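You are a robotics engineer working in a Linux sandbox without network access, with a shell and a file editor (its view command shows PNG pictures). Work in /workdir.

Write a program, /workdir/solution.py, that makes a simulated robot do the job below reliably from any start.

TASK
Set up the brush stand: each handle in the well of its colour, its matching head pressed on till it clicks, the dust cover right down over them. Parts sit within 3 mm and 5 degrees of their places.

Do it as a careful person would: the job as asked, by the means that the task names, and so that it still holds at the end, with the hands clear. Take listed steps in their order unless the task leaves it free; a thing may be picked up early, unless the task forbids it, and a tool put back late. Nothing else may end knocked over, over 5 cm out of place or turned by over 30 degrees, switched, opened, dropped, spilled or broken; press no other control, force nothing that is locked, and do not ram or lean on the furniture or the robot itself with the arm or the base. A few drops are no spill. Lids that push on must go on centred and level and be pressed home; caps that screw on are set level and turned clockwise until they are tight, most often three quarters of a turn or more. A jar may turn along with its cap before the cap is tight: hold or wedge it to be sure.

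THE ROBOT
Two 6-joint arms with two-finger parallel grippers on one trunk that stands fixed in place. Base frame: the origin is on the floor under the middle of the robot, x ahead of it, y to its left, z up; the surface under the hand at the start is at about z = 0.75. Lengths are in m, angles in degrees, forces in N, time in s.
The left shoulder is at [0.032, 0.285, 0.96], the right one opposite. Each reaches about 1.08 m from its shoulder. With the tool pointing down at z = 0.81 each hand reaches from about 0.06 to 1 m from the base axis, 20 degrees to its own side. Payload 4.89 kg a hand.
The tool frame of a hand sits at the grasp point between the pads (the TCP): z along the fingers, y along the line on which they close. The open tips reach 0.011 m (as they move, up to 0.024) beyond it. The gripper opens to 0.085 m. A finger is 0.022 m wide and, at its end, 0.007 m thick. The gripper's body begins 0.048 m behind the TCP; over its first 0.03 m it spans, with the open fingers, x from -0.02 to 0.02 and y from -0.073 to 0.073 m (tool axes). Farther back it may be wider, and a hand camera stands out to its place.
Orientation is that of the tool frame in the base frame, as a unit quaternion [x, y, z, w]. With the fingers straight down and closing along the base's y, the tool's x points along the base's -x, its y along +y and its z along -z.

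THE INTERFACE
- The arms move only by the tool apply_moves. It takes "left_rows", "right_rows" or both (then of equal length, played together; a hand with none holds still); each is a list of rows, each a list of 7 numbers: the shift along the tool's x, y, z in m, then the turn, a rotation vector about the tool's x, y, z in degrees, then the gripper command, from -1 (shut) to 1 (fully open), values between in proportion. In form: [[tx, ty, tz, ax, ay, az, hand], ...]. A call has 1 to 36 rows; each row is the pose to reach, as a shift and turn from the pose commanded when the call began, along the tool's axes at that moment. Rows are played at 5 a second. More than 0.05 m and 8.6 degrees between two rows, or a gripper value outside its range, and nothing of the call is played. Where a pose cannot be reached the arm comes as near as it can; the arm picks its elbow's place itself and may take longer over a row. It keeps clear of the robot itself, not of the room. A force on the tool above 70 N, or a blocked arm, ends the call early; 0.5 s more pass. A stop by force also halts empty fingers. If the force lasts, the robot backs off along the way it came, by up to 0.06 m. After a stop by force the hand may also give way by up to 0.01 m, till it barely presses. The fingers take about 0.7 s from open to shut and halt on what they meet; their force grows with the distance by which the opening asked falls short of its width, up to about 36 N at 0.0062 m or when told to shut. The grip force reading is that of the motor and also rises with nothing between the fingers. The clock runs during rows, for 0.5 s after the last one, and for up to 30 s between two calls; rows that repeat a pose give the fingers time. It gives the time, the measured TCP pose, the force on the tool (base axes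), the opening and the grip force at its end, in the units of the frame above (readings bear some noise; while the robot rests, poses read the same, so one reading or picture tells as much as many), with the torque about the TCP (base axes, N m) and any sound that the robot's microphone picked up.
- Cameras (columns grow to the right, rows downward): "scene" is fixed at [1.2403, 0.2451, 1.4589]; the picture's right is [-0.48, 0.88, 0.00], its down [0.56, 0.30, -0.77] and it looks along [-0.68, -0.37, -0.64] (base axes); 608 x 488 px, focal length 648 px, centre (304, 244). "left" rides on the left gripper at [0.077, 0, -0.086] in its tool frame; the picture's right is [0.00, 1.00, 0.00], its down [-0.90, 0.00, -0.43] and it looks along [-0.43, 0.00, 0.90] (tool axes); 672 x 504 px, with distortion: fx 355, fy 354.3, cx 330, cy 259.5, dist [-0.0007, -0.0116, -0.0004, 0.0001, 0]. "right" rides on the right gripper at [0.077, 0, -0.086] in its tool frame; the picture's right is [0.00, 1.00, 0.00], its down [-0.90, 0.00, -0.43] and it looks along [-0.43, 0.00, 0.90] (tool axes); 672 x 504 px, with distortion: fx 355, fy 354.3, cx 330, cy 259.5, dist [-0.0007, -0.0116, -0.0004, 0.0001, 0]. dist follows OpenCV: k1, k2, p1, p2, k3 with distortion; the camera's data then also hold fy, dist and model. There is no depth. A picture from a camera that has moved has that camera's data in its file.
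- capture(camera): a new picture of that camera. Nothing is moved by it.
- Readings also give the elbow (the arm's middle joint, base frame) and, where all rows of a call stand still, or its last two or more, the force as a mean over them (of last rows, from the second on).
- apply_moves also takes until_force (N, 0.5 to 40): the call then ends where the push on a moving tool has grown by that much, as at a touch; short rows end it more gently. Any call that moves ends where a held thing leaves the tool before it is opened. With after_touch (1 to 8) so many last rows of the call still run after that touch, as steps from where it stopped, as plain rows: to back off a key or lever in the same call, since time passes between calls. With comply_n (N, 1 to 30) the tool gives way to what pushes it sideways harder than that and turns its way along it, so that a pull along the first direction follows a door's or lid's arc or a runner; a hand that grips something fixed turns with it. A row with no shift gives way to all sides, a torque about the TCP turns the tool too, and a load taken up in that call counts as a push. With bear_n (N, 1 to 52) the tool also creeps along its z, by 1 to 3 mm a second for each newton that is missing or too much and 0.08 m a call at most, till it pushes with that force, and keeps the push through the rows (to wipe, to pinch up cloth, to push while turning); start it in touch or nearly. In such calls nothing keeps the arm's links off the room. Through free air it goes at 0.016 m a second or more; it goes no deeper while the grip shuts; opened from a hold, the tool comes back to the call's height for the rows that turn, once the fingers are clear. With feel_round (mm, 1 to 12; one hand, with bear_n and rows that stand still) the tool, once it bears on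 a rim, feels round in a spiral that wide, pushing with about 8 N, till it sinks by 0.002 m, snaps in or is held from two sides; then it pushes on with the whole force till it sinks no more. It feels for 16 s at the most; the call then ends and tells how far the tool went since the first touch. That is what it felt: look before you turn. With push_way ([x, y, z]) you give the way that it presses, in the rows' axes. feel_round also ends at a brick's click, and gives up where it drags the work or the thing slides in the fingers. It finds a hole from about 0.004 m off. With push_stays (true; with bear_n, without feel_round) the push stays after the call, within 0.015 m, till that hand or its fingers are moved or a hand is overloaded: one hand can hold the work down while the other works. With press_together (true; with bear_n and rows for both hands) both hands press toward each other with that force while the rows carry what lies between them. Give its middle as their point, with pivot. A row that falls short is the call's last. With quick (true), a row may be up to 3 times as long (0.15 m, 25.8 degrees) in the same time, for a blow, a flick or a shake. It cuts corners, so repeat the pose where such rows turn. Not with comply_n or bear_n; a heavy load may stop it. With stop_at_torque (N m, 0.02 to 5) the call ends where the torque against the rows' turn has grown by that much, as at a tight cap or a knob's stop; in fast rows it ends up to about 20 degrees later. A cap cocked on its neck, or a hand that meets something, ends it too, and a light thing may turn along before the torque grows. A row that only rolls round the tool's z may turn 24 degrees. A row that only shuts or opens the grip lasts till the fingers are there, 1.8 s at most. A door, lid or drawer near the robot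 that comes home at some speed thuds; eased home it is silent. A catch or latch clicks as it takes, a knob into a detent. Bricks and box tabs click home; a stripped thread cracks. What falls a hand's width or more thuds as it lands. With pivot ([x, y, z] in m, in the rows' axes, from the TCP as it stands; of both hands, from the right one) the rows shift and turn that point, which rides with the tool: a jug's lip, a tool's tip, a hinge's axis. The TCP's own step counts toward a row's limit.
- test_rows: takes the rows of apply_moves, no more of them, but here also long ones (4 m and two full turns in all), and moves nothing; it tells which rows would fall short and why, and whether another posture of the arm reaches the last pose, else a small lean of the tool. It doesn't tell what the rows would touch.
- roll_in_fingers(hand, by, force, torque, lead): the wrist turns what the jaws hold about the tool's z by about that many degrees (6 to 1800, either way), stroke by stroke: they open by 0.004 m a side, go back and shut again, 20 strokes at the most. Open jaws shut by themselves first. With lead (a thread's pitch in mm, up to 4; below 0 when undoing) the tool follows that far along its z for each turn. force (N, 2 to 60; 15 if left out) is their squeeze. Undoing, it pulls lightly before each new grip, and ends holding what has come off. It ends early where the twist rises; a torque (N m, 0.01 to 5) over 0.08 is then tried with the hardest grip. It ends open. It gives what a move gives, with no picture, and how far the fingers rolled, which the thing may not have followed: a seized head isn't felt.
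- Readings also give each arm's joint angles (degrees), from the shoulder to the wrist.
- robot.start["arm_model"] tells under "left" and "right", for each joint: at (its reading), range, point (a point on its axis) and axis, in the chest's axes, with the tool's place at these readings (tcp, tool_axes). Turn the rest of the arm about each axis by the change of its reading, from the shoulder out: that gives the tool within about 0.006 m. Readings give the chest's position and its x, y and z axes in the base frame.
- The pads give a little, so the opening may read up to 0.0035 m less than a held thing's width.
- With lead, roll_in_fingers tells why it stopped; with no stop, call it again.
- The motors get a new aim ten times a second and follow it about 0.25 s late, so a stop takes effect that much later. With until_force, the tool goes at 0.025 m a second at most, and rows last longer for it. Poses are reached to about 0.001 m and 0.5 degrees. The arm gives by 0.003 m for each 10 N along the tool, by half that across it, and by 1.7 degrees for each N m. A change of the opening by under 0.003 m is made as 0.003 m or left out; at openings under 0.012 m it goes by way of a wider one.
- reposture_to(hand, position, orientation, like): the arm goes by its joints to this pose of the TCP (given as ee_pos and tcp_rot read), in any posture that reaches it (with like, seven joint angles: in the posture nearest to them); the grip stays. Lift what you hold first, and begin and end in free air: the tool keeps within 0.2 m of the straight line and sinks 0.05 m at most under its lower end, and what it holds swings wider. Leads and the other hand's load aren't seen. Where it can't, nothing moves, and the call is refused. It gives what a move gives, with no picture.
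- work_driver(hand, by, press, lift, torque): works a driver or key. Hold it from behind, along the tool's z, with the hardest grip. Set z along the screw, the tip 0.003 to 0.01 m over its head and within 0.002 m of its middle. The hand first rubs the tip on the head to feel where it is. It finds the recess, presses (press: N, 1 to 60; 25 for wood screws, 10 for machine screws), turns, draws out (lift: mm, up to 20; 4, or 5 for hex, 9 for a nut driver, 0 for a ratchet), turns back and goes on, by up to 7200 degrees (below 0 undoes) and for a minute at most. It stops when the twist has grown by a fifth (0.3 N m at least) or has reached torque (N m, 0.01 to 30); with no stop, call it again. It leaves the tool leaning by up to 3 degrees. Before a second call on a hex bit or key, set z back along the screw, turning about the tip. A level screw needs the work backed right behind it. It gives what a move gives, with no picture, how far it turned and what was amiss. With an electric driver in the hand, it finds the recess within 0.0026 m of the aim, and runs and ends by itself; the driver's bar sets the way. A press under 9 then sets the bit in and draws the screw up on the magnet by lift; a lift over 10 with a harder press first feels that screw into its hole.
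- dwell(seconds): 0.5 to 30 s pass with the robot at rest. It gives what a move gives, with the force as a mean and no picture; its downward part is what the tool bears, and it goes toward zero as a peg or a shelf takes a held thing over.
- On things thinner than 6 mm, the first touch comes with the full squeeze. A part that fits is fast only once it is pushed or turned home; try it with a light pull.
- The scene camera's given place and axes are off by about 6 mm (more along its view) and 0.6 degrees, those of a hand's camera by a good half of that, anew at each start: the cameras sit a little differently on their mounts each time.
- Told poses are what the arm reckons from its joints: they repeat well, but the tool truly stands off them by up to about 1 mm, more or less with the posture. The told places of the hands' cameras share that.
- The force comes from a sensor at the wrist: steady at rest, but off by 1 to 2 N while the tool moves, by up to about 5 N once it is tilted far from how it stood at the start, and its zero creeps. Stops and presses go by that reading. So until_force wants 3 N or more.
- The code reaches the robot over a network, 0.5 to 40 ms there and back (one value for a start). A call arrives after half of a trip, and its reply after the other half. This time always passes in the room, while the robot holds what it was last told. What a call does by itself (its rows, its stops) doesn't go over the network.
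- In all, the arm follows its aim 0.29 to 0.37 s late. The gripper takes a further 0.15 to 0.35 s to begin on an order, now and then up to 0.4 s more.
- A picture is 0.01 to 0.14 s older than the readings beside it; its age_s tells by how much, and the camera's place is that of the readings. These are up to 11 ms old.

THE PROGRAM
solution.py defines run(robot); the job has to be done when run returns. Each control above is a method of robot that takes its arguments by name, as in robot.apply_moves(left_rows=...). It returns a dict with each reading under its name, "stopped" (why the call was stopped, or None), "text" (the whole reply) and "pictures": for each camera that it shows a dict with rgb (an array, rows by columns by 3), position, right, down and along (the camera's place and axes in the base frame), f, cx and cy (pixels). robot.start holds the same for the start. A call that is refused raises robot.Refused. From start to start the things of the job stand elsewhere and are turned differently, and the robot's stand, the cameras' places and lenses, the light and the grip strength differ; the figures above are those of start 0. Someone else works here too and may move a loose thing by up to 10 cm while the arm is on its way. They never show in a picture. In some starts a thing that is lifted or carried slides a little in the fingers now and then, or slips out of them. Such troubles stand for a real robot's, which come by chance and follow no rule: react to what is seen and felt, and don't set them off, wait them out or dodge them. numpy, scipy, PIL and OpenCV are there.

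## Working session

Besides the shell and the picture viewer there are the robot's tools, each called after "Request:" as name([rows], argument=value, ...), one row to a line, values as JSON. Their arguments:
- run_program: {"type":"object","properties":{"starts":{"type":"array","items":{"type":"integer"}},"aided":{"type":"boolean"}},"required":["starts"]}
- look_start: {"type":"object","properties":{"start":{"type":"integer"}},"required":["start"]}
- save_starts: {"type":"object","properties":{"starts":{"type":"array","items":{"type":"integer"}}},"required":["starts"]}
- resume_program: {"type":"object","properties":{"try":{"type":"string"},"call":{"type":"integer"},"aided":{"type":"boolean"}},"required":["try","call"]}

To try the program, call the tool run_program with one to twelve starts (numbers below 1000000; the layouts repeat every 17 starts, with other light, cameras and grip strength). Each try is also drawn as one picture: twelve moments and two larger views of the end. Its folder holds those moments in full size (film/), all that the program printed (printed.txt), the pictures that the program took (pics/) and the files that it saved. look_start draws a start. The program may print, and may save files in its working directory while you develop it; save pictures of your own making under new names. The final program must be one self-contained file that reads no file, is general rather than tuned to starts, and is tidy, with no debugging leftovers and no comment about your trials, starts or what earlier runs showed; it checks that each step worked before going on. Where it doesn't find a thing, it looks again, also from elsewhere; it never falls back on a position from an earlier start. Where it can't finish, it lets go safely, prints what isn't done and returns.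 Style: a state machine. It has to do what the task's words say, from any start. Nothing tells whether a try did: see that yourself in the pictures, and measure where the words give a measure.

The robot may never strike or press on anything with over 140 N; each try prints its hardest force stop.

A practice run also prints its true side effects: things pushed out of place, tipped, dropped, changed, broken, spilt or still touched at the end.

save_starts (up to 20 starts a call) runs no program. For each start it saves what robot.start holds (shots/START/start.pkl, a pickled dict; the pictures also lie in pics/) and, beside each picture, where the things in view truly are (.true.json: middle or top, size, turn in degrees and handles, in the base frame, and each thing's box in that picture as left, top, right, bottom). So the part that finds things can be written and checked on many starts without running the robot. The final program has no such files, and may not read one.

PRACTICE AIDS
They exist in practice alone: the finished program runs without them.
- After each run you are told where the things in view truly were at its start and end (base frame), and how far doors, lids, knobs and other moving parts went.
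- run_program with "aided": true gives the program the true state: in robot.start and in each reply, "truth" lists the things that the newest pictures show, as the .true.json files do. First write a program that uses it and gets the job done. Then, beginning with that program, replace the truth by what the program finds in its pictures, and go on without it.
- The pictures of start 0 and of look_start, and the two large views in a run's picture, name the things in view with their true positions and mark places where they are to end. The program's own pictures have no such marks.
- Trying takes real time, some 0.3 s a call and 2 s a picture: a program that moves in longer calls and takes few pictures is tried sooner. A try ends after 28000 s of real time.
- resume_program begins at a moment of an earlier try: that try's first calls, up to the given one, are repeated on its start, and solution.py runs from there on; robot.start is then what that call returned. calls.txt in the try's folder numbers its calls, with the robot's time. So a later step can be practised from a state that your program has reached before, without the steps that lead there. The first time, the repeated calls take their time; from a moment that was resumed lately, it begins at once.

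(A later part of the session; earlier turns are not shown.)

```bash
cd /workdir/dev; cat p50_room.py p60_arm.py
```

```text
# ---------------------------------------------------------------- what stands on the table

Solid = namedtuple("Solid", "centre axes half radius")


def capsule(start, end, radius):
    length = np.linalg.norm(end - start)
    return Solid((start + end) / 2, frame_along((end - start) / length if length else UP), UP * length / 2, radius)


def block(slab, size, low, high, along=0.0, across=0.0):
    """A box that is turned like the slab, between two heights above its centre."""
    return Solid(slab.at(along, across, (low + high) / 2), turn(UP, slab.yaw), np.array([*size, high - low]) / 2, 0.0)


def rod_solids(rod, tuft_margin):
    shape = rod.shape
    if not shape.tuft_radius:
        return [capsule(rod.at(0.004), rod.at(shape.length - 0.004), shape.radius)]
    widest = shape.length - shape.tuft_radius
    neck = (shape.gold_end + widest) / 2
    return [capsule(rod.at(0.004), rod.at(shape.gold_end), shape.radius + 0.0005),
            capsule(rod.at(neck), rod.at(neck), (shape.gold_radius + shape.tuft_radius) / 2 + tuft_margin),
            capsule(rod.at(widest), rod.at(widest), shape.tuft_radius + tuft_margin)]


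def knob_of(cover):
    return Rod(KNOB, cover.centre - KNOB_HEIGHT * UP, UP)


def distances(solids, points):
    """From each point to the nearest of the solids; negative inside."""
    points = np.asarray(points, np.float32)
    flat, nearest = points.reshape(-1, 3).T.copy(), np.full(points.size // 3, np.inf, np.float32)
    for centre, axes, half, radius in solids:
        outside = np.abs(np.float32(axes.T) @ flat - np.float32(centre @ axes)[:, None]) - np.float32(half)[:, None]
        beyond = np.sqrt(np.square(np.maximum(outside, 0)).sum(axis=0))
        np.minimum(nearest, beyond + np.minimum(outside.max(axis=0), 0) - radius, out=nearest)
    return nearest.reshape(points.shape[:-1])


def body_balls(hand, opening, positions, rotations, load=None):
    """The arm, the hand and its load as balls: their centres at each tool pose, and their radii."""
    riding = hand_balls(round(opening, 3))
    riding = np.concatenate([riding, load.balls()]) if load else riding
    centres = positions[..., None, :] + riding[:, :3] @ np.swapaxes(rotations, -1, -2)
    centres = np.concatenate([centres, posture(hand, positions, rotations).balls], axis=-2)
    return np.float32(centres), np.append(riding[:, 3], ARM_RADII)


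def clearance(solids, centres, radii):
    """For each pose, the least distance of its balls from the solids."""
    return (distances(solids, centres) - radii).min(axis=-1)


class Room:
    """Where the things of the job were last seen."""

    def __init__(self):
        self.table_z = TABLE_Z
        self.stand = self.board = self.cover = self.cover_home = None
        self.rods = {}
        self.cups = {}
        self.seated = {}
        self.unseen_height = 0.0

    def set_stand(self, stand):
        self.stand, self.table_z = stand, stand.centre[2] - STAND_HEIGHT

    def seat(self, shape):
        """A part's place in the finished stand, as its handle was seen to stand there."""
        if shape == KNOB:
            return Rod(KNOB, self.stand.centre + (COVER_HEIGHT - WELL_DEPTH) * UP, UP)
        foot = self.stand.well(shape.colour) - WELL_DEPTH * UP + self.seated.get(HANDLES[shape.colour], 0.0)
        return Rod(shape, foot + (shape.kind == "head") * HANDLES[shape.colour].body_end * UP, UP)

    def place_of(self, shape):
        if shape == KNOB:
            return self.cover and knob_of(self.cover)
        return self.seat(shape) if shape in self.seated else self.rods.get(shape)

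    def is_home(self, shape):
        """Whether a part was last seen in its seat."""
        rod, seat = self.place_of(shape), self.seat(shape)
        error = rod.at(shape.body_end) - seat.at(shape.body_end)
        if shape == KNOB:
            return np.linalg.norm(error) < 0.005 and abs(wrap(self.cover.yaw - self.stand.yaw, 180)) < 5
        return np.linalg.norm(error) < 0.003 and abs(error[2]) < 0.0022 and angle_between(rod.axis, UP) < 5

    def set_seated(self, shape):
        self.rods.pop(shape, None)
        self.seated[shape] = np.zeros(3)

    def pick_up(self, shape):
        self.rods.pop(shape, None)
        if shape == KNOB:
            self.cover_home, self.cover = self.cover_home or self.cover, None

    def put_down(self, load, position, rotation):
        rod = load.rod.carried(position, rotation)
        if rod.shape == KNOB:
            self.cover = Slab(rod.at(KNOB_HEIGHT), azimuth(rotation @ load.side))
        elif rod.shape not in self.seated:
            self.rods[rod.shape] = rod

    def landmarks(self):
        """Points that are known to lie over the table."""
        points = [rod.base for rod in self.rods.values()] + list(self.cups.values())
        for slab, size in [(self.stand, FLANGE_SIZE), (self.board, BOARD_SIZE), (self.cover, COVER_SIZE)]:
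            if slab:
                points += list(slab.at(*rectangle_sides(size, (2, 0))[0].T))
        return np.array(points)

    def solids(self, *without):
        """Everything to keep clear of, but for the given parts. Drawers may stand out under the table's edge."""
        front = self.landmarks()[:, 0].min() - 0.09 if self.stand else 0.0
        table = Slab(np.array([front + 1.0, 0.0, self.table_z]), 0.0)
        return [block(table, (2.0, 4.0), -1.0, 0.0), block(table, (4.0, 4.0), -1.0, -0.03)] + self.things(*without)

    def things(self, *without):
        solids = []
        if self.stand:
            solids += [block(self.stand, BLOCK_SIZE, -STAND_HEIGHT, 0.0),
                       block(self.stand, FLANGE_SIZE, -STAND_HEIGHT, -WELL_DEPTH)]
        if self.board:
            (length, width), floor = BOARD_SIZE, BOARD_FLOOR - BOARD_RIM
            solids.append(block(self.board, BOARD_SIZE, -BOARD_RIM, floor))
            for sign in (-1, 1):
                solids += [block(self.board, (length, 0.005), floor, 0.0005, across=sign * (width / 2 - 0.0022)),
                           block(self.board, (0.005, width), floor, 0.0005, along=sign * (length / 2 - 0.0022))]
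            pegs = self.board.at(PEG_PITCH * np.arange(-2, 3), 0.0, floor)
            solids += [capsule(peg, peg + (PEG_TOP - BOARD_FLOOR - 0.003) * UP, 0.004) for peg in pegs]
        if len(self.cups) > 1:
            feet = np.array(list(self.cups.values()))
            row = Slab(feet.mean(axis=0), azimuth(np.linalg.svd(feet - feet.mean(axis=0))[2][0]) % 180)
            solids.append(block(row, HANDLE_BOARD_SIZE, -BOARD_FLOOR, 0.0, across=-CUPS_AHEAD))
            solids += [capsule(foot, foot + 0.014 * UP, 0.013) for foot in feet]
        if self.cover and KNOB not in without:
            solids += self.cover_solids()
        for shape in {**self.rods, **self.seated}:
            if shape not in (*without, KNOB):
                solids += rod_solids(self.place_of(shape), -0.0005 if shape in self.seated else 0.001)
        return solids

    def cover_solids(self):
        return [block(self.cover, COVER_SIZE, -KNOB_HEIGHT - COVER_HEIGHT, -KNOB_HEIGHT),
                capsule(self.cover.centre - KNOB_HEIGHT * UP, self.cover.centre - 0.008 * UP, KNOB_RADIUS + 0.002)]

    def bounds(self):
        """Where the hands have no business: among things not yet found, and behind the things of the job."""
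        bounds = [block(Slab(self.table_z * UP, 0.0), (4.0, 4.0), -1.0, self.unseen_height)] * bool(self.unseen_height)
        if self.stand:
            rear = [*self.stand.wells(), *(rod.base for rod in self.rods.values())]
            rear += [cover.centre for cover in (self.cover, self.cover_home) if cover]
            wall = Slab(np.array([max(point[0] for point in rear) + 0.55, 0.0, self.table_z]), 0.0)
            bounds.append(block(wall, (1.0, 4.0), 0.0, 1.0))
        return bounds


# ---------------------------------------------------------------- moving an arm

class Trouble(Exception):
    """A step did not go as it should."""


@dataclass
class Load:
    """What a hand holds, in its tool frame. The side is the cover's long way."""
    rod: Rod
    side: np.ndarray
    width: float

    def foot(self):
        """The middle of the end that goes first into the seat."""
        return self.rod.at(-COVER_HEIGHT * (self.rod.shape == KNOB))

    def slide_down(self, distance):
        self.rod.base = self.rod.at(-distance)

    def balls(self):
        shape = self.rod.shape
        if shape == KNOB:
            half = np.array([*COVER_SIZE, 0.0]) / 2
            axes = np.stack([self.side, np.cross(self.rod.axis, self.side), self.rod.axis])
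            points = self.rod.base + box_points(np.array([-half - COVER_HEIGHT * UP, half]), 0.02) @ axes
            return np.column_stack([points, np.zeros(len(points))])
        s = np.linspace(shape.radius, shape.length - max(shape.radius, shape.tuft_radius), 9)
        return np.column_stack([self.rod.at(s), np.linspace(shape.radius, max(shape.radius, shape.tuft_radius), 9)])


class Arm:
    """One arm with its hand camera. The aim is the pose last commanded, from which rows are counted."""

    def __init__(self, robot, hand, room):
        self.robot, self.hand, self.room = robot, hand, room
        self.snaps = 0
        self.take_readings(robot.start)
        self.aim, self.aim_rotation = self.position, self.rotation
        self.opening = FULL_OPENING
        self.camera = Camera(robot.start["pictures"][hand], self.position, self.rotation)
        self.calibrated = False
        self.load = None

    def take_readings(self, reply):
        self.position = np.array(reply[f"{self.hand}_ee_pos"], float)
        self.rotation = Rot.from_quat(reply[f"{self.hand}_tcp_rot"]).as_matrix()
        self.width = reply[f"{self.hand}_gripper_width"]
        self.snaps += "heard: snap" in reply["text"]

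    def natural_yaw(self, point):
        return azimuth(point - ARM_BASE * MIRROR[self.hand])

    def holds(self):
        """Whether the fingers still stand apart on something."""
        return self.opening == 0 and self.width > 0.005

    def view(self):
        picture = self.robot.capture(camera=self.hand)["pictures"][self.hand]
        return View(picture, self.camera, self.position, self.rotation, self.width)

    def play(self, positions, rotations, **options):
        """Send poses as the rows of one call; gives the reason why it was stopped, if it was."""
        shifts = (positions - self.aim) @ self.aim_rotation
        turns = Rot.from_matrix(self.aim_rotation.T @ rotations).as_rotvec(degrees=True)
        rows = np.column_stack([shifts, turns, np.full(len(shifts), 2 * self.opening / FULL_OPENING - 1)])
        reply = self.robot.apply_moves(**{f"{self.hand}_rows": rows.tolist()}, **options)
        self.take_readings(reply)
        self.aim, self.aim_rotation = positions[-1], rotations[-1]
        return reply["stopped"]

    def follow_readings(self):
        """Take the aim to be the measured pose or, if only a joint's friction parts them, to be nearer to it."""
        shift, swing = self.position - self.aim, Rot.from_matrix(self.rotation @ self.aim_rotation.T).as_rotvec()
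        share = 0.4 if np.linalg.norm(shift) < 0.0015 and np.linalg.norm(swing) < 0.011 else 1.0
        self.aim = self.aim + share * shift
        self.aim_rotation = Rot.from_rotvec(share * swing).as_matrix() @ self.aim_rotation

    def check_load(self):
        if self.load and not self.holds():
            raise Trouble(f"the {self.load.rod.shape} slipped out of the fingers")

    def follow(self, positions, rotations):
        """Go through poses in free air and come to rest at the last."""
        while len(positions):
            turned = Rot.from_matrix(self.aim_rotation.T @ rotations[:34]).magnitude()
            count = int(np.argmax(np.append(turned, np.pi) > 2.5))
            rows = [*range(count)] + [count - 1] * 2 * (count == len(positions))
            allowed = 0.006 + 0.03 * np.linalg.norm(positions[count - 1] - self.aim)
            stopped = self.play(positions[rows], rotations[rows])
            astray = np.linalg.norm(self.position - self.aim) > allowed
            self.follow_readings()
            self.check_load()
            if stopped or astray:
                raise Trouble(f"the {self.hand} arm did not get through: {stopped or 'it fell short'}")
            positions, rotations = positions[count:], rotations[count:]

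    def line(self, position, rotation, step):
        rotation = self.aim_rotation if rotation is None else rotation
        swing = Rot.from_matrix(rotation @ self.aim_rotation.T).as_rotvec()
        count = int(np.ceil(max(np.linalg.norm(position - self.aim) / step, np.linalg.norm(swing) / 0.1, 1)))
        parts = np.arange(1, count + 1)[:, None] / count
        return self.aim + parts * (position - self.aim), Rot.from_rotvec(parts * swing).as_matrix() @ self.aim_rotation

    def move(self, position, rotation=None, step=0.02):
        self.follow(*self.line(position, rotation, step))

    def touch(self, position, force, step=0.003):
        """Go straight toward a position until the push has grown by the force; tells whether it met something."""
        start, way = self.aim, unit(position - self.aim)
        positions, rotations = self.line(position, None, step)
        for rows in np.array_split(np.arange(len(positions)), -(-len(positions) // 36)):
            stopped = self.play(positions[rows], rotations[rows], until_force=force)
            touched = bool(stopped) and "was asked" in stopped
            if touched:
                self.aim = start + way * ((self.position - start) @ way)
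            elif stopped:
                self.follow_readings()
            self.check_load()
            if touched:
                return True
            if stopped:
                raise Trouble(f"the {self.hand} arm did not get through: {stopped}")
        held_back = (position - self.position) @ way > 0.0025
        if held_back:
            self.move(self.position)
        return held_back

    def set_opening(self, opening):
        self.opening = float(np.clip(opening, 0, FULL_OPENING))
        self.play(np.tile(self.aim, (5, 1)), np.tile(self.aim_rotation, (5, 1, 1)))

    def balls(self, positions, rotations, opening=None):
        opening = (self.load.width if self.load else self.opening) if opening is None else opening
        return body_balls(self.hand, opening, positions, rotations, self.load)

    def path(self, corners, rotation):
        """Poses along straight legs; on the second one the wrist's joints turn evenly to the new rotation."""
        step, degrees = (0.022, 5.5) if self.load else (0.04, 7.5)
        ends = posture(self.hand, np.array(corners[1:3]), np.array([self.aim_rotation, rotation])).wrist_angles
        fine = rotations_from(self.hand, np.linspace(*ends, 41))
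        swept = 40 * np.degrees(Rot.from_matrix(np.swapaxes(fine[:-1], 1, 2) @ fine[1:]).magnitude().max())
        positions, angles = [], []
        for leg, (start, end) in enumerate(zip(corners, corners[1:])):
            count = int(np.ceil(max(np.linalg.norm(end - start) / step, (leg == 1) * max(swept / degrees, 1))))
            positions.append(np.linspace(start, end, count + 1)[1:])
            angles.append(np.linspace(ends[int(leg > 1)], ends[int(leg > 0)], count + 1)[1:])
        return np.concatenate(positions), rotations_from(self.hand, np.concatenate(angles))

    def ways(self, start, end):
        """Corners of ways between two points, the better ones first. A load is kept low, in case it drops."""
        low, high = sorted([start[2], end[2]])
        levels = high + np.array([0.0, 0.015, 0.03, 0.06, 0.1, 0.15, 0.2])
        if self.load:
            levels = np.append(np.arange(low, high - 0.015, 0.02), levels)
        else:
            yield [start, start, end, end]
        detours = itertools.product(levels, (0.0, 0.05, 0.12), (0.0, 0.045, 0.08, 0.15))
        for level, *backs in sorted(detours, key=lambda way: way[0] * (3 if self.load else 1) + 3 * way[1] + way[2]):
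            first, last = (np.array([*point[:2], level]) - back * heading(self.natural_yaw(point) / 2)
                           for point, back in zip((start, end), backs))
            yield [start, first, last, np.array([*last[:2], max(level, end[2])]), end]

    def travel(self, position, rotation, opening=None):
        """Go to a pose by a way that keeps clear of everything known, setting the opening as it goes.

        What is nearer than the margin at either end may be that near there, but less and less so on the way."""
        def gaps(positions, rotations):
            balls = self.balls(positions, rotations, None if opening is None else max(opening, self.opening))
            return np.array([clearance([solid], *balls) for solid in solids])

        solids, margin = self.room.solids() + self.room.bounds(), 0.015 if self.load else 0.02
        ends = np.array([self.aim, position])
        at_ends = gaps(ends, np.array([self.aim_rotation, rotation]))[:, None]
        best = (-0.55, None)
        for corners in self.ways(*ends):
            positions, rotations = self.path(corners, rotation)
            if np.all(np.isfinite(posture(self.hand, positions, rotations).strain)):
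                gone = np.linalg.norm(positions[:, None] - ends, axis=2)
                wanted = np.minimum((at_ends - 0.001 + 0.1 * gone).min(axis=2), margin)
                spare = np.min((gaps(positions, rotations) - wanted) / np.maximum(np.abs(wanted), 0.002))
                best = max(best, (spare, (positions, rotations)), key=lambda item: item[0])
                if spare >= 0:
                    break
        if best[1] is None:
            raise Trouble(f"the {self.hand} arm has no free way")
        self.opening = self.opening if opening is None else opening
        self.follow(*best[1])

    def viewpoints(self, target, wishes, part=None, opening=0.03):
        """For each wish (yaw, pitch, distance) the nearest free pose from which the camera sees the target."""
        grid = np.array(list(itertools.product(self.natural_yaw(target) + np.arange(-90, 91, 15),
                                               (-15, 0, 15, 28, 40, 50), (0.16, 0.19, 0.23, 0.28, 0.35, 0.44))))
        rotations = np.array([tool_rotation(yaw, pitch) for yaw, pitch, _ in grid])
        lean = np.radians(CAMERA_LEAN - 7)
        sights = rotations @ np.array([-np.sin(lean), 0.0, np.cos(lean)])
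        positions = target - grid[:, 2:] * sights - rotations @ CAMERA_PLACE
        costs = posture(self.hand, positions, rotations).strain
        near = np.flatnonzero(np.isfinite(costs))
        rays = target - sights[near, None] * np.arange(0.012, 0.15, 0.006)[:, None]
        costs[near] += 4 * (1 - ramp(distances(self.room.solids(part), rays).min(axis=1), -0.004, 0.006))
        poses, solids = [], self.room.solids() + self.room.bounds()
        for wish in wishes:
            total = costs + np.linalg.norm((grid - wish) / [25, 18, 0.07], axis=1)
            order = np.argsort(total)[:min(len(near), 120)]
            for batch in np.array_split(order, 10):
                free = batch[clearance(solids, *self.balls(positions[batch], rotations[batch], opening)) > 0.022]
                if len(free):
                    poses.append((positions[free[0]], rotations[free[0]]))
                    costs = costs + 4 * (1 - ramp(np.linalg.norm(sights - sights[free[0]], axis=1), 0.15, 0.55))
                    break
        return poses

    def look(self, target, wishes, part=None):
        """Pictures of a target from near the wished viewpoints."""
        opening = None if self.load else 0.03
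        views = []
        for position, rotation in self.viewpoints(target, wishes, part, opening):
            self.travel(position, rotation, opening)
            views.append(self.view())
        return views

    def park(self):
        position, rotation = np.array([0.5, -0.46, 1.08]) * MIRROR[self.hand], tool_rotation(0.0, 5.0)
        if np.linalg.norm(position - self.aim) > 0.01:
            self.travel(position, rotation)
```

```bash
cd /workdir/dev; cat p45_boxes.py p70_plan.py
```

```text
# ---------------------------------------------------------------- finding the head board and the cover

def rectangle_sides(size, counts):
    """Points (along, across) on a rectangle's four sides and the outward way of each."""
    points, ways = [], []
    for k, sign in itertools.product((0, 1), (-1, 1)):
        way, side = sign * np.eye(2)[1 - k], np.linspace(-0.46, 0.46, counts[k]) * size[k]
        points.append(np.outer(side, np.eye(2)[k]) + way * size[1 - k] / 2)
        ways.append(np.tile(way, (counts[k], 1)))
    return np.concatenate(points), np.concatenate(ways)


def beige(view):
    def make():
        rgb = view.balanced()
        value = rgb.max(axis=2)
        return ramp((rgb[..., 0] - rgb[..., 2]) / (value + 0.01), 0.03, 0.08) * ramp(value, 0.25, 0.4)
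    return view.cached("beige", make)


def find_board(views, table_z):
    """The board of the heads: a light oblong of known size on the dark table."""
    points, ways = rectangle_sides(BOARD_SIZE, (9, 4))
    offsets = np.concatenate([points - 0.005 * ways, points + 0.009 * ways])
    weights = np.repeat([1, -1], len(points)) / len(points)
    plan = Plan(views[0].at_height(views[0].centre - [0, 50], table_z + BOARD_RIM)[0], 0.25)
    seen = sum(plan.of(view, view.free()) for view in views)
    light = sum(plan.of(view, beige(view) * view.free()) for view in views) / np.maximum(seen, 1)
    score, centre, yaw = plan.best(light, offsets, weights, np.arange(0, 180, 3))
    return fit_board(views, Slab(centre, yaw)) if score > 0.55 else None


def fit_board(views, board):
    """The board, moved so that its rim lies on the pictures' edges; None where they are not there."""
    points, ways = rectangle_sides(BOARD_SIZE, (24, 10))

    def posed(x):
        return Slab(np.array([x[0], x[1], board.centre[2]]), x[2])

    def misfit(x):
        return np.concatenate([dot(view.project(posed(x).at(*points[good].T)) - edges, normals)[:, 0]
                               for view, good, edges, normals in found])

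    x = np.array([*board.centre[:2], board.yaw])
    for reach in (8, 4, 2):
        rim, found = posed(x).at(*points.T), []
        out = posed(x).at(*ways.T) - posed(x).centre
        for view in views:
            pixels, normals = outline_normals(view, rim, np.cross(UP, out), out)
            edges, fall = find_edges(view.hsv()[2], pixels, normals, reach)
            good = (fall > 0.06) & (dot(view.eye - rim, out)[:, 0] < 0.015) & (sample(view.free(), pixels) > 0.99)
            found.append((view, good, edges[good], normals[good]))
        used = np.concatenate([np.abs(ways[good]) for _, good, _, _ in found]).sum(axis=0)
        if used[0] < 4 or used[1] < 12:
            return None
        x = least_squares(misfit, x, loss="cauchy", f_scale=reach / 4, x_scale=[1e-3, 1e-3, 1]).x
    return posed(x) if np.mean(np.abs(misfit(x)) < 1.2) > 0.6 else None


def knob_outline(view, top):
    """Points on the outline of the cover's knob, whose top is given, with their outward ways."""
    ways = heading(np.arange(0.0, 360.0, 10.0))
    near = dot(ways, view.eye - top) > KNOB_RADIUS
    return top + np.where(near, KNOB_RADIUS * ways - KNOB_HEIGHT * UP, (KNOB_RADIUS - 0.0004) * ways - 0.001 * UP), ways


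def knob_likeness(view, top):
    pixels = view.project(knob_outline(view, top)[0])
    middle = pixels.mean(axis=0)
    inside, outside = (sample(view.mask("gold"), middle + (pixels - middle) * k).mean() for k in ([[[0.4]], [[0.8]]], 1.3))
    return inside - outside


def fit_knob(views, top, height_slack):
    """The middle of the knob's top, by its outline in the pictures."""
    def misfit(x):
        errors = [dot(view.project(points + x[:3] - top) - edges, normals)[:, 0] + x[3]
                  for view, points, edges, normals in found]
        return np.concatenate(errors + [[(x[2] - height) / height_slack, x[3]]])

    height = top[2]
    for reach in (7, 4, 2.5):
        found = []
        for view in views:
            points, ways = knob_outline(view, top)
            toward, side, _ = facing(view.eye, top, UP, 0.0)
            flank = top - np.linspace(0.003, KNOB_HEIGHT - 0.003, 6)[:, None] * UP
            tangents = np.concatenate([np.cross(UP, ways), np.tile(UP, (12, 1))])
            ways = np.concatenate([ways, np.repeat([side, -side], 6, axis=0)])
            points = np.concatenate([points, flank + KNOB_RADIUS * side, flank - KNOB_RADIUS * side])
            pixels, normals = outline_normals(view, points, tangents, ways)
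            edges, fall = find_edges(view.strength("gold") * view.cached("not cloth", lambda: not_cloth(view)),
                                     pixels, normals, reach)
            good = (fall > 0.03) & (sample(view.free(), pixels) > 0.99)
            found.append((view, points[good], edges[good], normals[good]))
        if sum(len(item[1]) for item in found) < 25:
            return None
        top = least_squares(misfit, [*top, 0.0], loss="cauchy", f_scale=reach / 4, x_scale=[1e-3] * 3 + [1]).x[:3]
    return top


def not_cloth(view):
    """0 where a pixel is yellower than gold."""
    return 1 - ramp(view.hsv()[0], 45, 49) * (view.hsv()[0] < 90)


def cover_edges(cover):
    """The twelve edges of the cover's clear body, as pairs of corners."""
    corners = np.array(list(itertools.product((-0.5, 0.5), (-0.5, 0.5), (-1, 0)))) * [*COVER_SIZE, COVER_HEIGHT]
    pairs = [(a, b) for a, b in itertools.combinations(corners, 2) if np.sum(a != b) == 1]
    return cover.at(*np.moveaxis(np.array(pairs), -1, 0)) - KNOB_HEIGHT * UP


def edge_support(view, ends, play):
    """For straight edges given by their ends: how steadily the brightness steps across each, within play pixels."""
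    light = view.cached("light", lambda: np.log(view.balanced().mean(axis=2) + 0.08))
    line = view.project(ends[:, :1] + np.linspace(0.04, 0.96, 48)[:, None] * (ends[:, 1:] - ends[:, :1]))
    along = np.gradient(line, axis=1)
    normals = unit(np.stack([along[..., 1], -along[..., 0]], axis=-1))
    profile = sample(light, line[:, :, None] + normals[:, :, None] * np.arange(-play - 1, play + 1.1, 0.5)[:, None])
    steps = np.tanh((profile[..., 4:] - profile[..., :-4]) / 0.12) * (sample(view.free(), line) > 0.99)[..., None]
    support = np.abs(steps.reshape(len(ends), 6, 8, -1).mean(axis=2)).mean(axis=1).max(axis=1)
    return support * ramp(np.linalg.norm(line[:, -1] - line[:, 0], axis=1), 0, 200)


def cover_yaw(views, top):
    """The cover's turn about its knob, and how well its edges show."""
    def support(yaw, play):
        return np.mean([edge_support(view, cover_edges(Slab(top, yaw)), play).sum() for view in views])

    rough = max(np.arange(0.0, 180.0, 2.0), key=lambda yaw: support(yaw, 3))
    yaws = rough + np.arange(-3.0, 3.01, 0.2)
    scores = np.array([support(yaw, 2) for yaw in yaws])
    weights = np.maximum(scores - 0.9 * scores.max(), 0)
    return float(weights @ yaws / weights.sum()), float(scores.max())


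def find_cover(views, top_z):
    """The cover by its gold knob, whose top is expected near the given height, and by its faint edges."""
    guesses = [view.at_height(pixel, z - 0.008)[0] + 0.008 * UP for view in views
               for pixel, _ in view.blobs("gold", 150) for z in top_z + np.array([-0.01, 0.0, 0.015, 0.03])]
    scores = [second_best([knob_likeness(view, top) for view in views]) for top in guesses]
    if not guesses or max(scores) < 0.2:
        return None
    top = fit_knob(views, guesses[int(np.argmax(scores))], 0.01)
    if top is None:
        return None
    yaw, support = cover_yaw(views, top)
    return Slab(top, yaw) if support > 1.0 else None


def has_left(view, rod):
    """Whether a picture shows that a part is no longer in its place."""
    if rod.shape == KNOB:
        return knob_likeness(view, rod.at(KNOB_HEIGHT)) < 0.25
    points = rod_outline(view, rod, 0.0)[0]
    if len(points) < 20 or np.sum(sample(view.free(), view.project(points)) > 0.99) < 20:
        return False
    return agreement([view], rod) < 0.4


# ---------------------------------------------------------------- choosing how to hold a part

APPROACH, FINGER_GAP, ROLL, RELAYING_COST = 0.045, 0.004, 0.012, 3.5
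LIFT = {"handle": 0.04, "head": 0.025, "cover": 0.025}
HOVER = {"handle": 0.05, "head": 0.035, "cover": 0.152}


@dataclass
class Grasp:
    """A tool pose from which to close on a rod. One that is not final only serves to lay the rod down anew."""
    position: np.ndarray
    rotation: np.ndarray
    width: float
    cost: float
    gap: float = FINGER_GAP
    final: bool = True

    @property
    def opening(self):
        return self.width + 2 * self.gap

    def likeness(self, other):
        apart = np.linalg.norm(self.position - other.position) / 0.006
        return np.exp(-apart ** 2 - (np.linalg.norm(self.rotation - other.rotation) / 0.3) ** 2)


def side_grasp(rod, out, lean, bite, s, cost, gap=FINGER_GAP):
    """Fingers that come from the side out, lean degrees off the rod, and end at s, bite beyond its axis."""
    cos, sin, width = np.cos(np.radians(lean)), np.sin(np.radians(lean)), 2 * rod.shape.radius
    x, z = cos * out - sin * rod.axis, -cos * rod.axis - sin * out
    position = rod.at(s) - (bite - PAD_WIDTH / 2 * abs(cos)) * out - tip_depth(width) * z
    return Grasp(position, np.column_stack([x, np.cross(z, x), z]), width, cost, gap)


def upright_grasps(rod):
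    """Heads are held by the sleeve, under their bristles; handles above the depth of the well."""
    lowest, deepest, leans = {"handle": (0.044, 0.016, {35: 0.0, 45: 0.1, 55: 0.3}),
                              "head": (0.002, 0.008, {55: 0.0, 62: 0.2, 47: 0.3}),
                              "cover": (0.003, 0.015, {25: 0.0, 35: 0.1, 45: 0.3, 55: 0.6})}[rod.shape.kind]
    for (lean, cost), yaw in itertools.product(leans.items(), range(-80, 81, 10)):
        out = unit(np.cross(rod.axis, heading(yaw + 90)))
        bite = min(PAD_WIDTH * np.cos(np.radians(lean)) - 0.001, deepest)
        s = lowest + PAD_WIDTH / 2 * np.sin(np.radians(lean))
        yield side_grasp(rod, out, lean, bite, s, cost + abs(yaw) / 300, FINGER_GAP + 0.003 * (rod.shape == KNOB))


def lying_grasps(rod, leans, shifting=False):
    """From above, with the fingertips as near to what the rod lies on as they can go."""
    out = -frame_along(rod.axis)[:, 0]
    if rod.shape.kind == "head":
        places = {0.006: 0.0, 0.003: 0.2, 0.009: 0.2, 0.0: 0.6, **dict.fromkeys((-0.005, 0.014, 0.02) * shifting, 0.7)}
    else:
        places = {0.045: 0.0, 0.054: 0.4, 0.063: 0.8, **dict.fromkeys((0.005, 0.02, 0.035, 0.075) * shifting, 0.5)}
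    for (lean, lean_cost), (s, place_cost), gap in itertools.product(leans.items(), places.items(), (0.004, 0.002)):
        deepest = min(height_over_support(rod, s + 0.009 * np.sign(90 - lean)) - 0.0008, 0.008)
        for bite in (deepest, 0.0035):
            cost = lean_cost + place_cost + 200 * (FINGER_GAP - gap) + 400 * max(0.0055 - bite, 0)
            yield side_grasp(rod, out, lean, bite, s, cost, gap)


def end_grasps(rod):
    """A lying head between its two ends, for where something stands close beside it."""
    down, length = frame_along(rod.axis)[:, 0], rod.shape.length
    depth = min(height_over_support(rod, 0.0) - 0.0015, height_over_support(rod, length) - 0.0015, 0.005)
    asides = (0.0, -0.004, 0.004, -0.007, 0.007, -0.009, 0.009)
    for aside, skew, lean in itertools.product(asides, (0, -7, 7), (0, -20, 20)):
        rotation = turn(down, skew) @ turn(rod.axis, lean) @ np.column_stack([np.cross(rod.axis, down), rod.axis, down])
        corner = PAD_WIDTH / 2 * abs(rotation[:, 0] @ down) + aside * (rotation[:, 0] @ down)
        bite = (depth - corner) / (rotation[:, 2] @ down)
        if bite > 0.002:
            position = rod.at(length / 2) + rotation @ [aside, 0.0, bite - tip_depth(length)]
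            yield Grasp(position, rotation, length, 1.0 + 80 * abs(aside) + abs(skew) / 25 + abs(lean) / 50)


def shifting_grasps(rod):
    """Holds that serve only to lay a rod down elsewhere."""
    grasps = list(lying_grasps(rod, {90: 0.0, 75: 0.1, 105: 0.1, 60: 0.3, 120: 0.3}, shifting=True))
    if rod.shape.kind == "head":
        grasps += end_grasps(rod)
    return grasps + [replace(grasp, rotation=grasp.rotation * [-1, -1, 1]) for grasp in grasps]


def load_of(rod, room, position, rotation, width):
    """The rod as it lies in fingers that have closed on it at this pose and drawn it to their middle."""
    held = rod.relative(position, rotation)
    if abs(held.axis[1]) > 0.7:
        held.base = held.base - held.at(rod.shape.length / 2) * [0, 1, 0]
        side = rotation.T @ np.cross(UP, rod.axis)
    else:
        held = Rod(rod.shape, held.base * [1, 0, 1], unit(held.axis * [1, 0, 1]))
        side = rotation.T @ heading(room.cover.yaw) if rod.shape == KNOB else np.array([0.0, 1.0, 0.0])
        side = side if rod.upright else side * np.sign(rotation[:, 1] @ np.cross(UP, rod.axis))
    return Load(held, unit(side - held.axis * (side @ held.axis)), width)


def carrying_poses(load, bases, axes, sides):
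    """The tool poses at which the load has these bases, axes and sides."""
    axes, sides = np.broadcast_arrays(axes, sides)
    rotations = (np.stack([sides, np.cross(axes, sides), axes], axis=-1)
                 @ np.stack([load.side, np.cross(load.rod.axis, load.side), load.rod.axis]))
    return bases - rotations @ load.rod.base, rotations


def visit_costs(hand, solids, width, gap, positions, rotations, rise):
    """What it costs to be at poses, to leave them backward with open fingers and straight up with closed ones."""
    backward = positions[:, None] - rotations[:, None, :, 2] * np.array([0.0, 0.005, 0.02, APPROACH])[:, None]
    upward = positions[:, None] + UP * np.array([0.004, 0.35 * rise, 0.7 * rise, rise])[:, None]
    turns = np.repeat(rotations[:, None], 4, axis=1)
    costs = 2 * np.maximum(posture(hand, backward, turns).strain, posture(hand, upward, turns).strain).max(axis=1)
    for opening, places, first in [(width + 2 * gap, backward, 1), (width + 0.001, upward, 0)]:
        near = np.isfinite(costs)
        if near.any():
            free = clearance(solids, *body_balls(hand, opening, places[near], turns[near]))
            costs[near] += np.where(free.min(axis=1) > 0.0002, 1 - ramp(free[:, first:].min(axis=1), 0, 0.005), np.inf)
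    return costs


def plan_standing(hand, room, load, place, yaw):
    """The best way to stand the load in a place that is turned by yaw: its cost, the place and the load's side."""
    shape = load.rod.shape
    yaws = yaw + np.array([0.0, 180.0]) if shape == KNOB else np.arange(10.0, 171.0, 8.0)
    positions, rotations = carrying_poses(load, place.base, UP, heading(yaws))
    solids = room.solids(shape) if shape.kind != "head" else room.solids(shape, HANDLES[shape.colour])
    costs = visit_costs(hand, solids + room.bounds(), load.width, FINGER_GAP, positions, rotations,
                        HOVER[shape.kind]) + np.abs(wrap(yaws - yaw, 180)) / 150
    return costs.min(), place, heading(yaws[np.argmin(costs)])


def plan_placing(hand, room, load):
    return plan_standing(hand, room, load, room.seat(load.rod.shape), room.stand.yaw)


def free_spots(room, shape):
    """The roomiest spots of the table before the stand, some way apart from one another."""
    landmarks = room.landmarks()
    low, high = landmarks.min(axis=0), landmarks.max(axis=0)
    spots = np.array(list(itertools.product(np.arange(low[0] + 0.02, max(room.stand.centre[0], low[0] + 0.05), 0.02),
                                            np.arange(low[1], high[1], 0.02), [room.table_z + shape.radius])))
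    space = np.minimum(distances(room.things(shape), spots), 0.03 + shape.length / 2)
    merit, chosen = space - 0.03 * np.linalg.norm(spots - room.stand.centre, axis=1), []
    for _ in range(6):
        chosen.append(spots[np.argmax(merit)])
        merit = merit - 0.01 * (np.linalg.norm(spots - chosen[-1], axis=1) < 0.05)
        merit[np.all(spots == chosen[-1], axis=1)] = -np.inf
    return np.array(chosen)


def plan_laying(hand, room, load):
    """Where to put the load down so that it is easy to take again: cost, place and side."""
    shape = load.rod.shape
    if shape == KNOB:
        return plan_standing(hand, room, load, knob_of(room.cover_home), room.cover_home.yaw)
    spots, solids = free_spots(room, shape), room.solids(shape) + room.bounds()
    rise = np.arcsin((shape.tuft_radius - shape.radius) / (shape.length - shape.tuft_radius)) if shape.tuft_radius else 0
    yaws = np.tile(np.arange(0.0, 360.0, 30.0), len(spots))
    axes, sides = heading(yaws) * np.cos(rise) + UP * np.sin(rise), heading(yaws + 90)
    bases = np.repeat(spots, 12, axis=0) - axes * shape.length / 2
    bases[:, 2] = room.table_z + shape.radius
    positions, rotations = carrying_poses(load, bases + 0.012 * UP, axes, sides)
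    costs = visit_costs(hand, solids, load.width, FINGER_GAP, positions, rotations, 0.03)
    space = distances(room.things(shape), bases[:, None] + axes[:, None] * np.linspace(0, shape.length, 5)[:, None])
    costs += 3 * (1 - ramp(space.min(axis=1) - shape.radius, 0.0, 0.02))
    retakes = [next(lying_grasps(Rod(shape, base, axis), {60: 0.0})) for base, axis in zip(bases, axes)]
    positions, rotations = (np.array([getattr(grasp, name) for grasp in retakes]) for name in ("position", "rotation"))
    costs += np.min([visit_costs(other, solids, 0.014, FINGER_GAP, positions + 0.002 * UP, rotations, 0.03)
                     + (other != hand) for other in MIRROR], axis=0) + np.abs(np.abs(wrap(yaws)) - 100) / 200
    best = int(np.argmin(costs))
    return costs[best], Rod(shape, bases[best], axes[best]), sides[best]


def best_grasp(hand, room, rod, grasps, plan_release, failed):
    """The cheapest of the grasps, counting what follows them and their likeness to failed ones, or None."""
    solids = room.solids(rod.shape) + room.bounds()
    for width, gap in {(grasp.width, grasp.gap) for grasp in grasps}:
        alike = [grasp for grasp in grasps if (grasp.width, grasp.gap) == (width, gap)]
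        costs = visit_costs(hand, solids, width, gap, np.array([grasp.position for grasp in alike]),
                            np.array([grasp.rotation for grasp in alike]), LIFT[rod.shape.kind])
        for grasp, cost in zip(alike, costs):
            grasp.cost += cost + 1.5 * sum(grasp.likeness(other) for other in failed)
    best, placing = None, {}
    for grasp in sorted(grasps, key=lambda grasp: grasp.cost):
        if grasp.cost >= (best.cost if best else np.inf):
            break
        load = load_of(rod, room, grasp.position, grasp.rotation, grasp.width)
        key = tuple(np.round([*load.rod.axis, *load.side], 1))
        if key not in placing:
            placing[key] = plan_release(hand, room, load)[0]
        grasp.cost += placing[key]
        if grasp.cost < (best.cost if best else np.inf):
            best = grasp
    return best


def plan_grasp(hand, room, rod, failed):
    """The best grasp, or None."""
    def direct():
        return list(upright_grasps(rod) if rod.upright else lying_grasps(rod, {58: 0.0, 52: 0.2, 65: 0.1, 72: 0.4}))

    best = best_grasp(hand, room, rod, direct(), plan_placing, failed)
    if rod.shape == KNOB or (best and best.cost < RELAYING_COST):
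        return best
    shifting = [replace(grasp, cost=grasp.cost + RELAYING_COST, final=False)
                for grasp in (direct() if rod.upright else shifting_grasps(rod))]
    options = [best, best_grasp(hand, room, rod, shifting, plan_laying, failed)]
    return min(filter(None, options), key=lambda grasp: grasp.cost, default=None)


def plan_rolling(hand, room, rod):
    """How to roll a lying rod into the open under the shut fingertips: cost, tool pose and stroke."""
    side, down = frame_along(rod.axis)[:, 1], -UP
    line, solids = rod.at(np.linspace(0, rod.shape.length, 5)), room.solids(rod.shape) + room.bounds()
    best = (np.inf, None, None, None)
    for way, part, facing_way in itertools.product((side, -side), (0.5, 0.25, 0.75), (side, -side)):
        space = distances(room.things(rod.shape), line + ROLL * way).min() - rod.shape.radius
        rotation = np.column_stack([facing_way, np.cross(down, facing_way), down])
        position = rod.at(part * rod.shape.body_end) - ROLL / 2 * way + (rod.shape.radius + tip_depth(0)) * UP
        ends = position + np.outer([0, 2 * ROLL], way)
        cost = visit_costs(hand, solids, 0.0, 0.0, ends, np.array([rotation, rotation]), 0.03).sum() - 300 * space
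        if space > 0.003 and cost < best[0]:
            best = (cost, position, rotation, 2 * ROLL * way)
    return best
```

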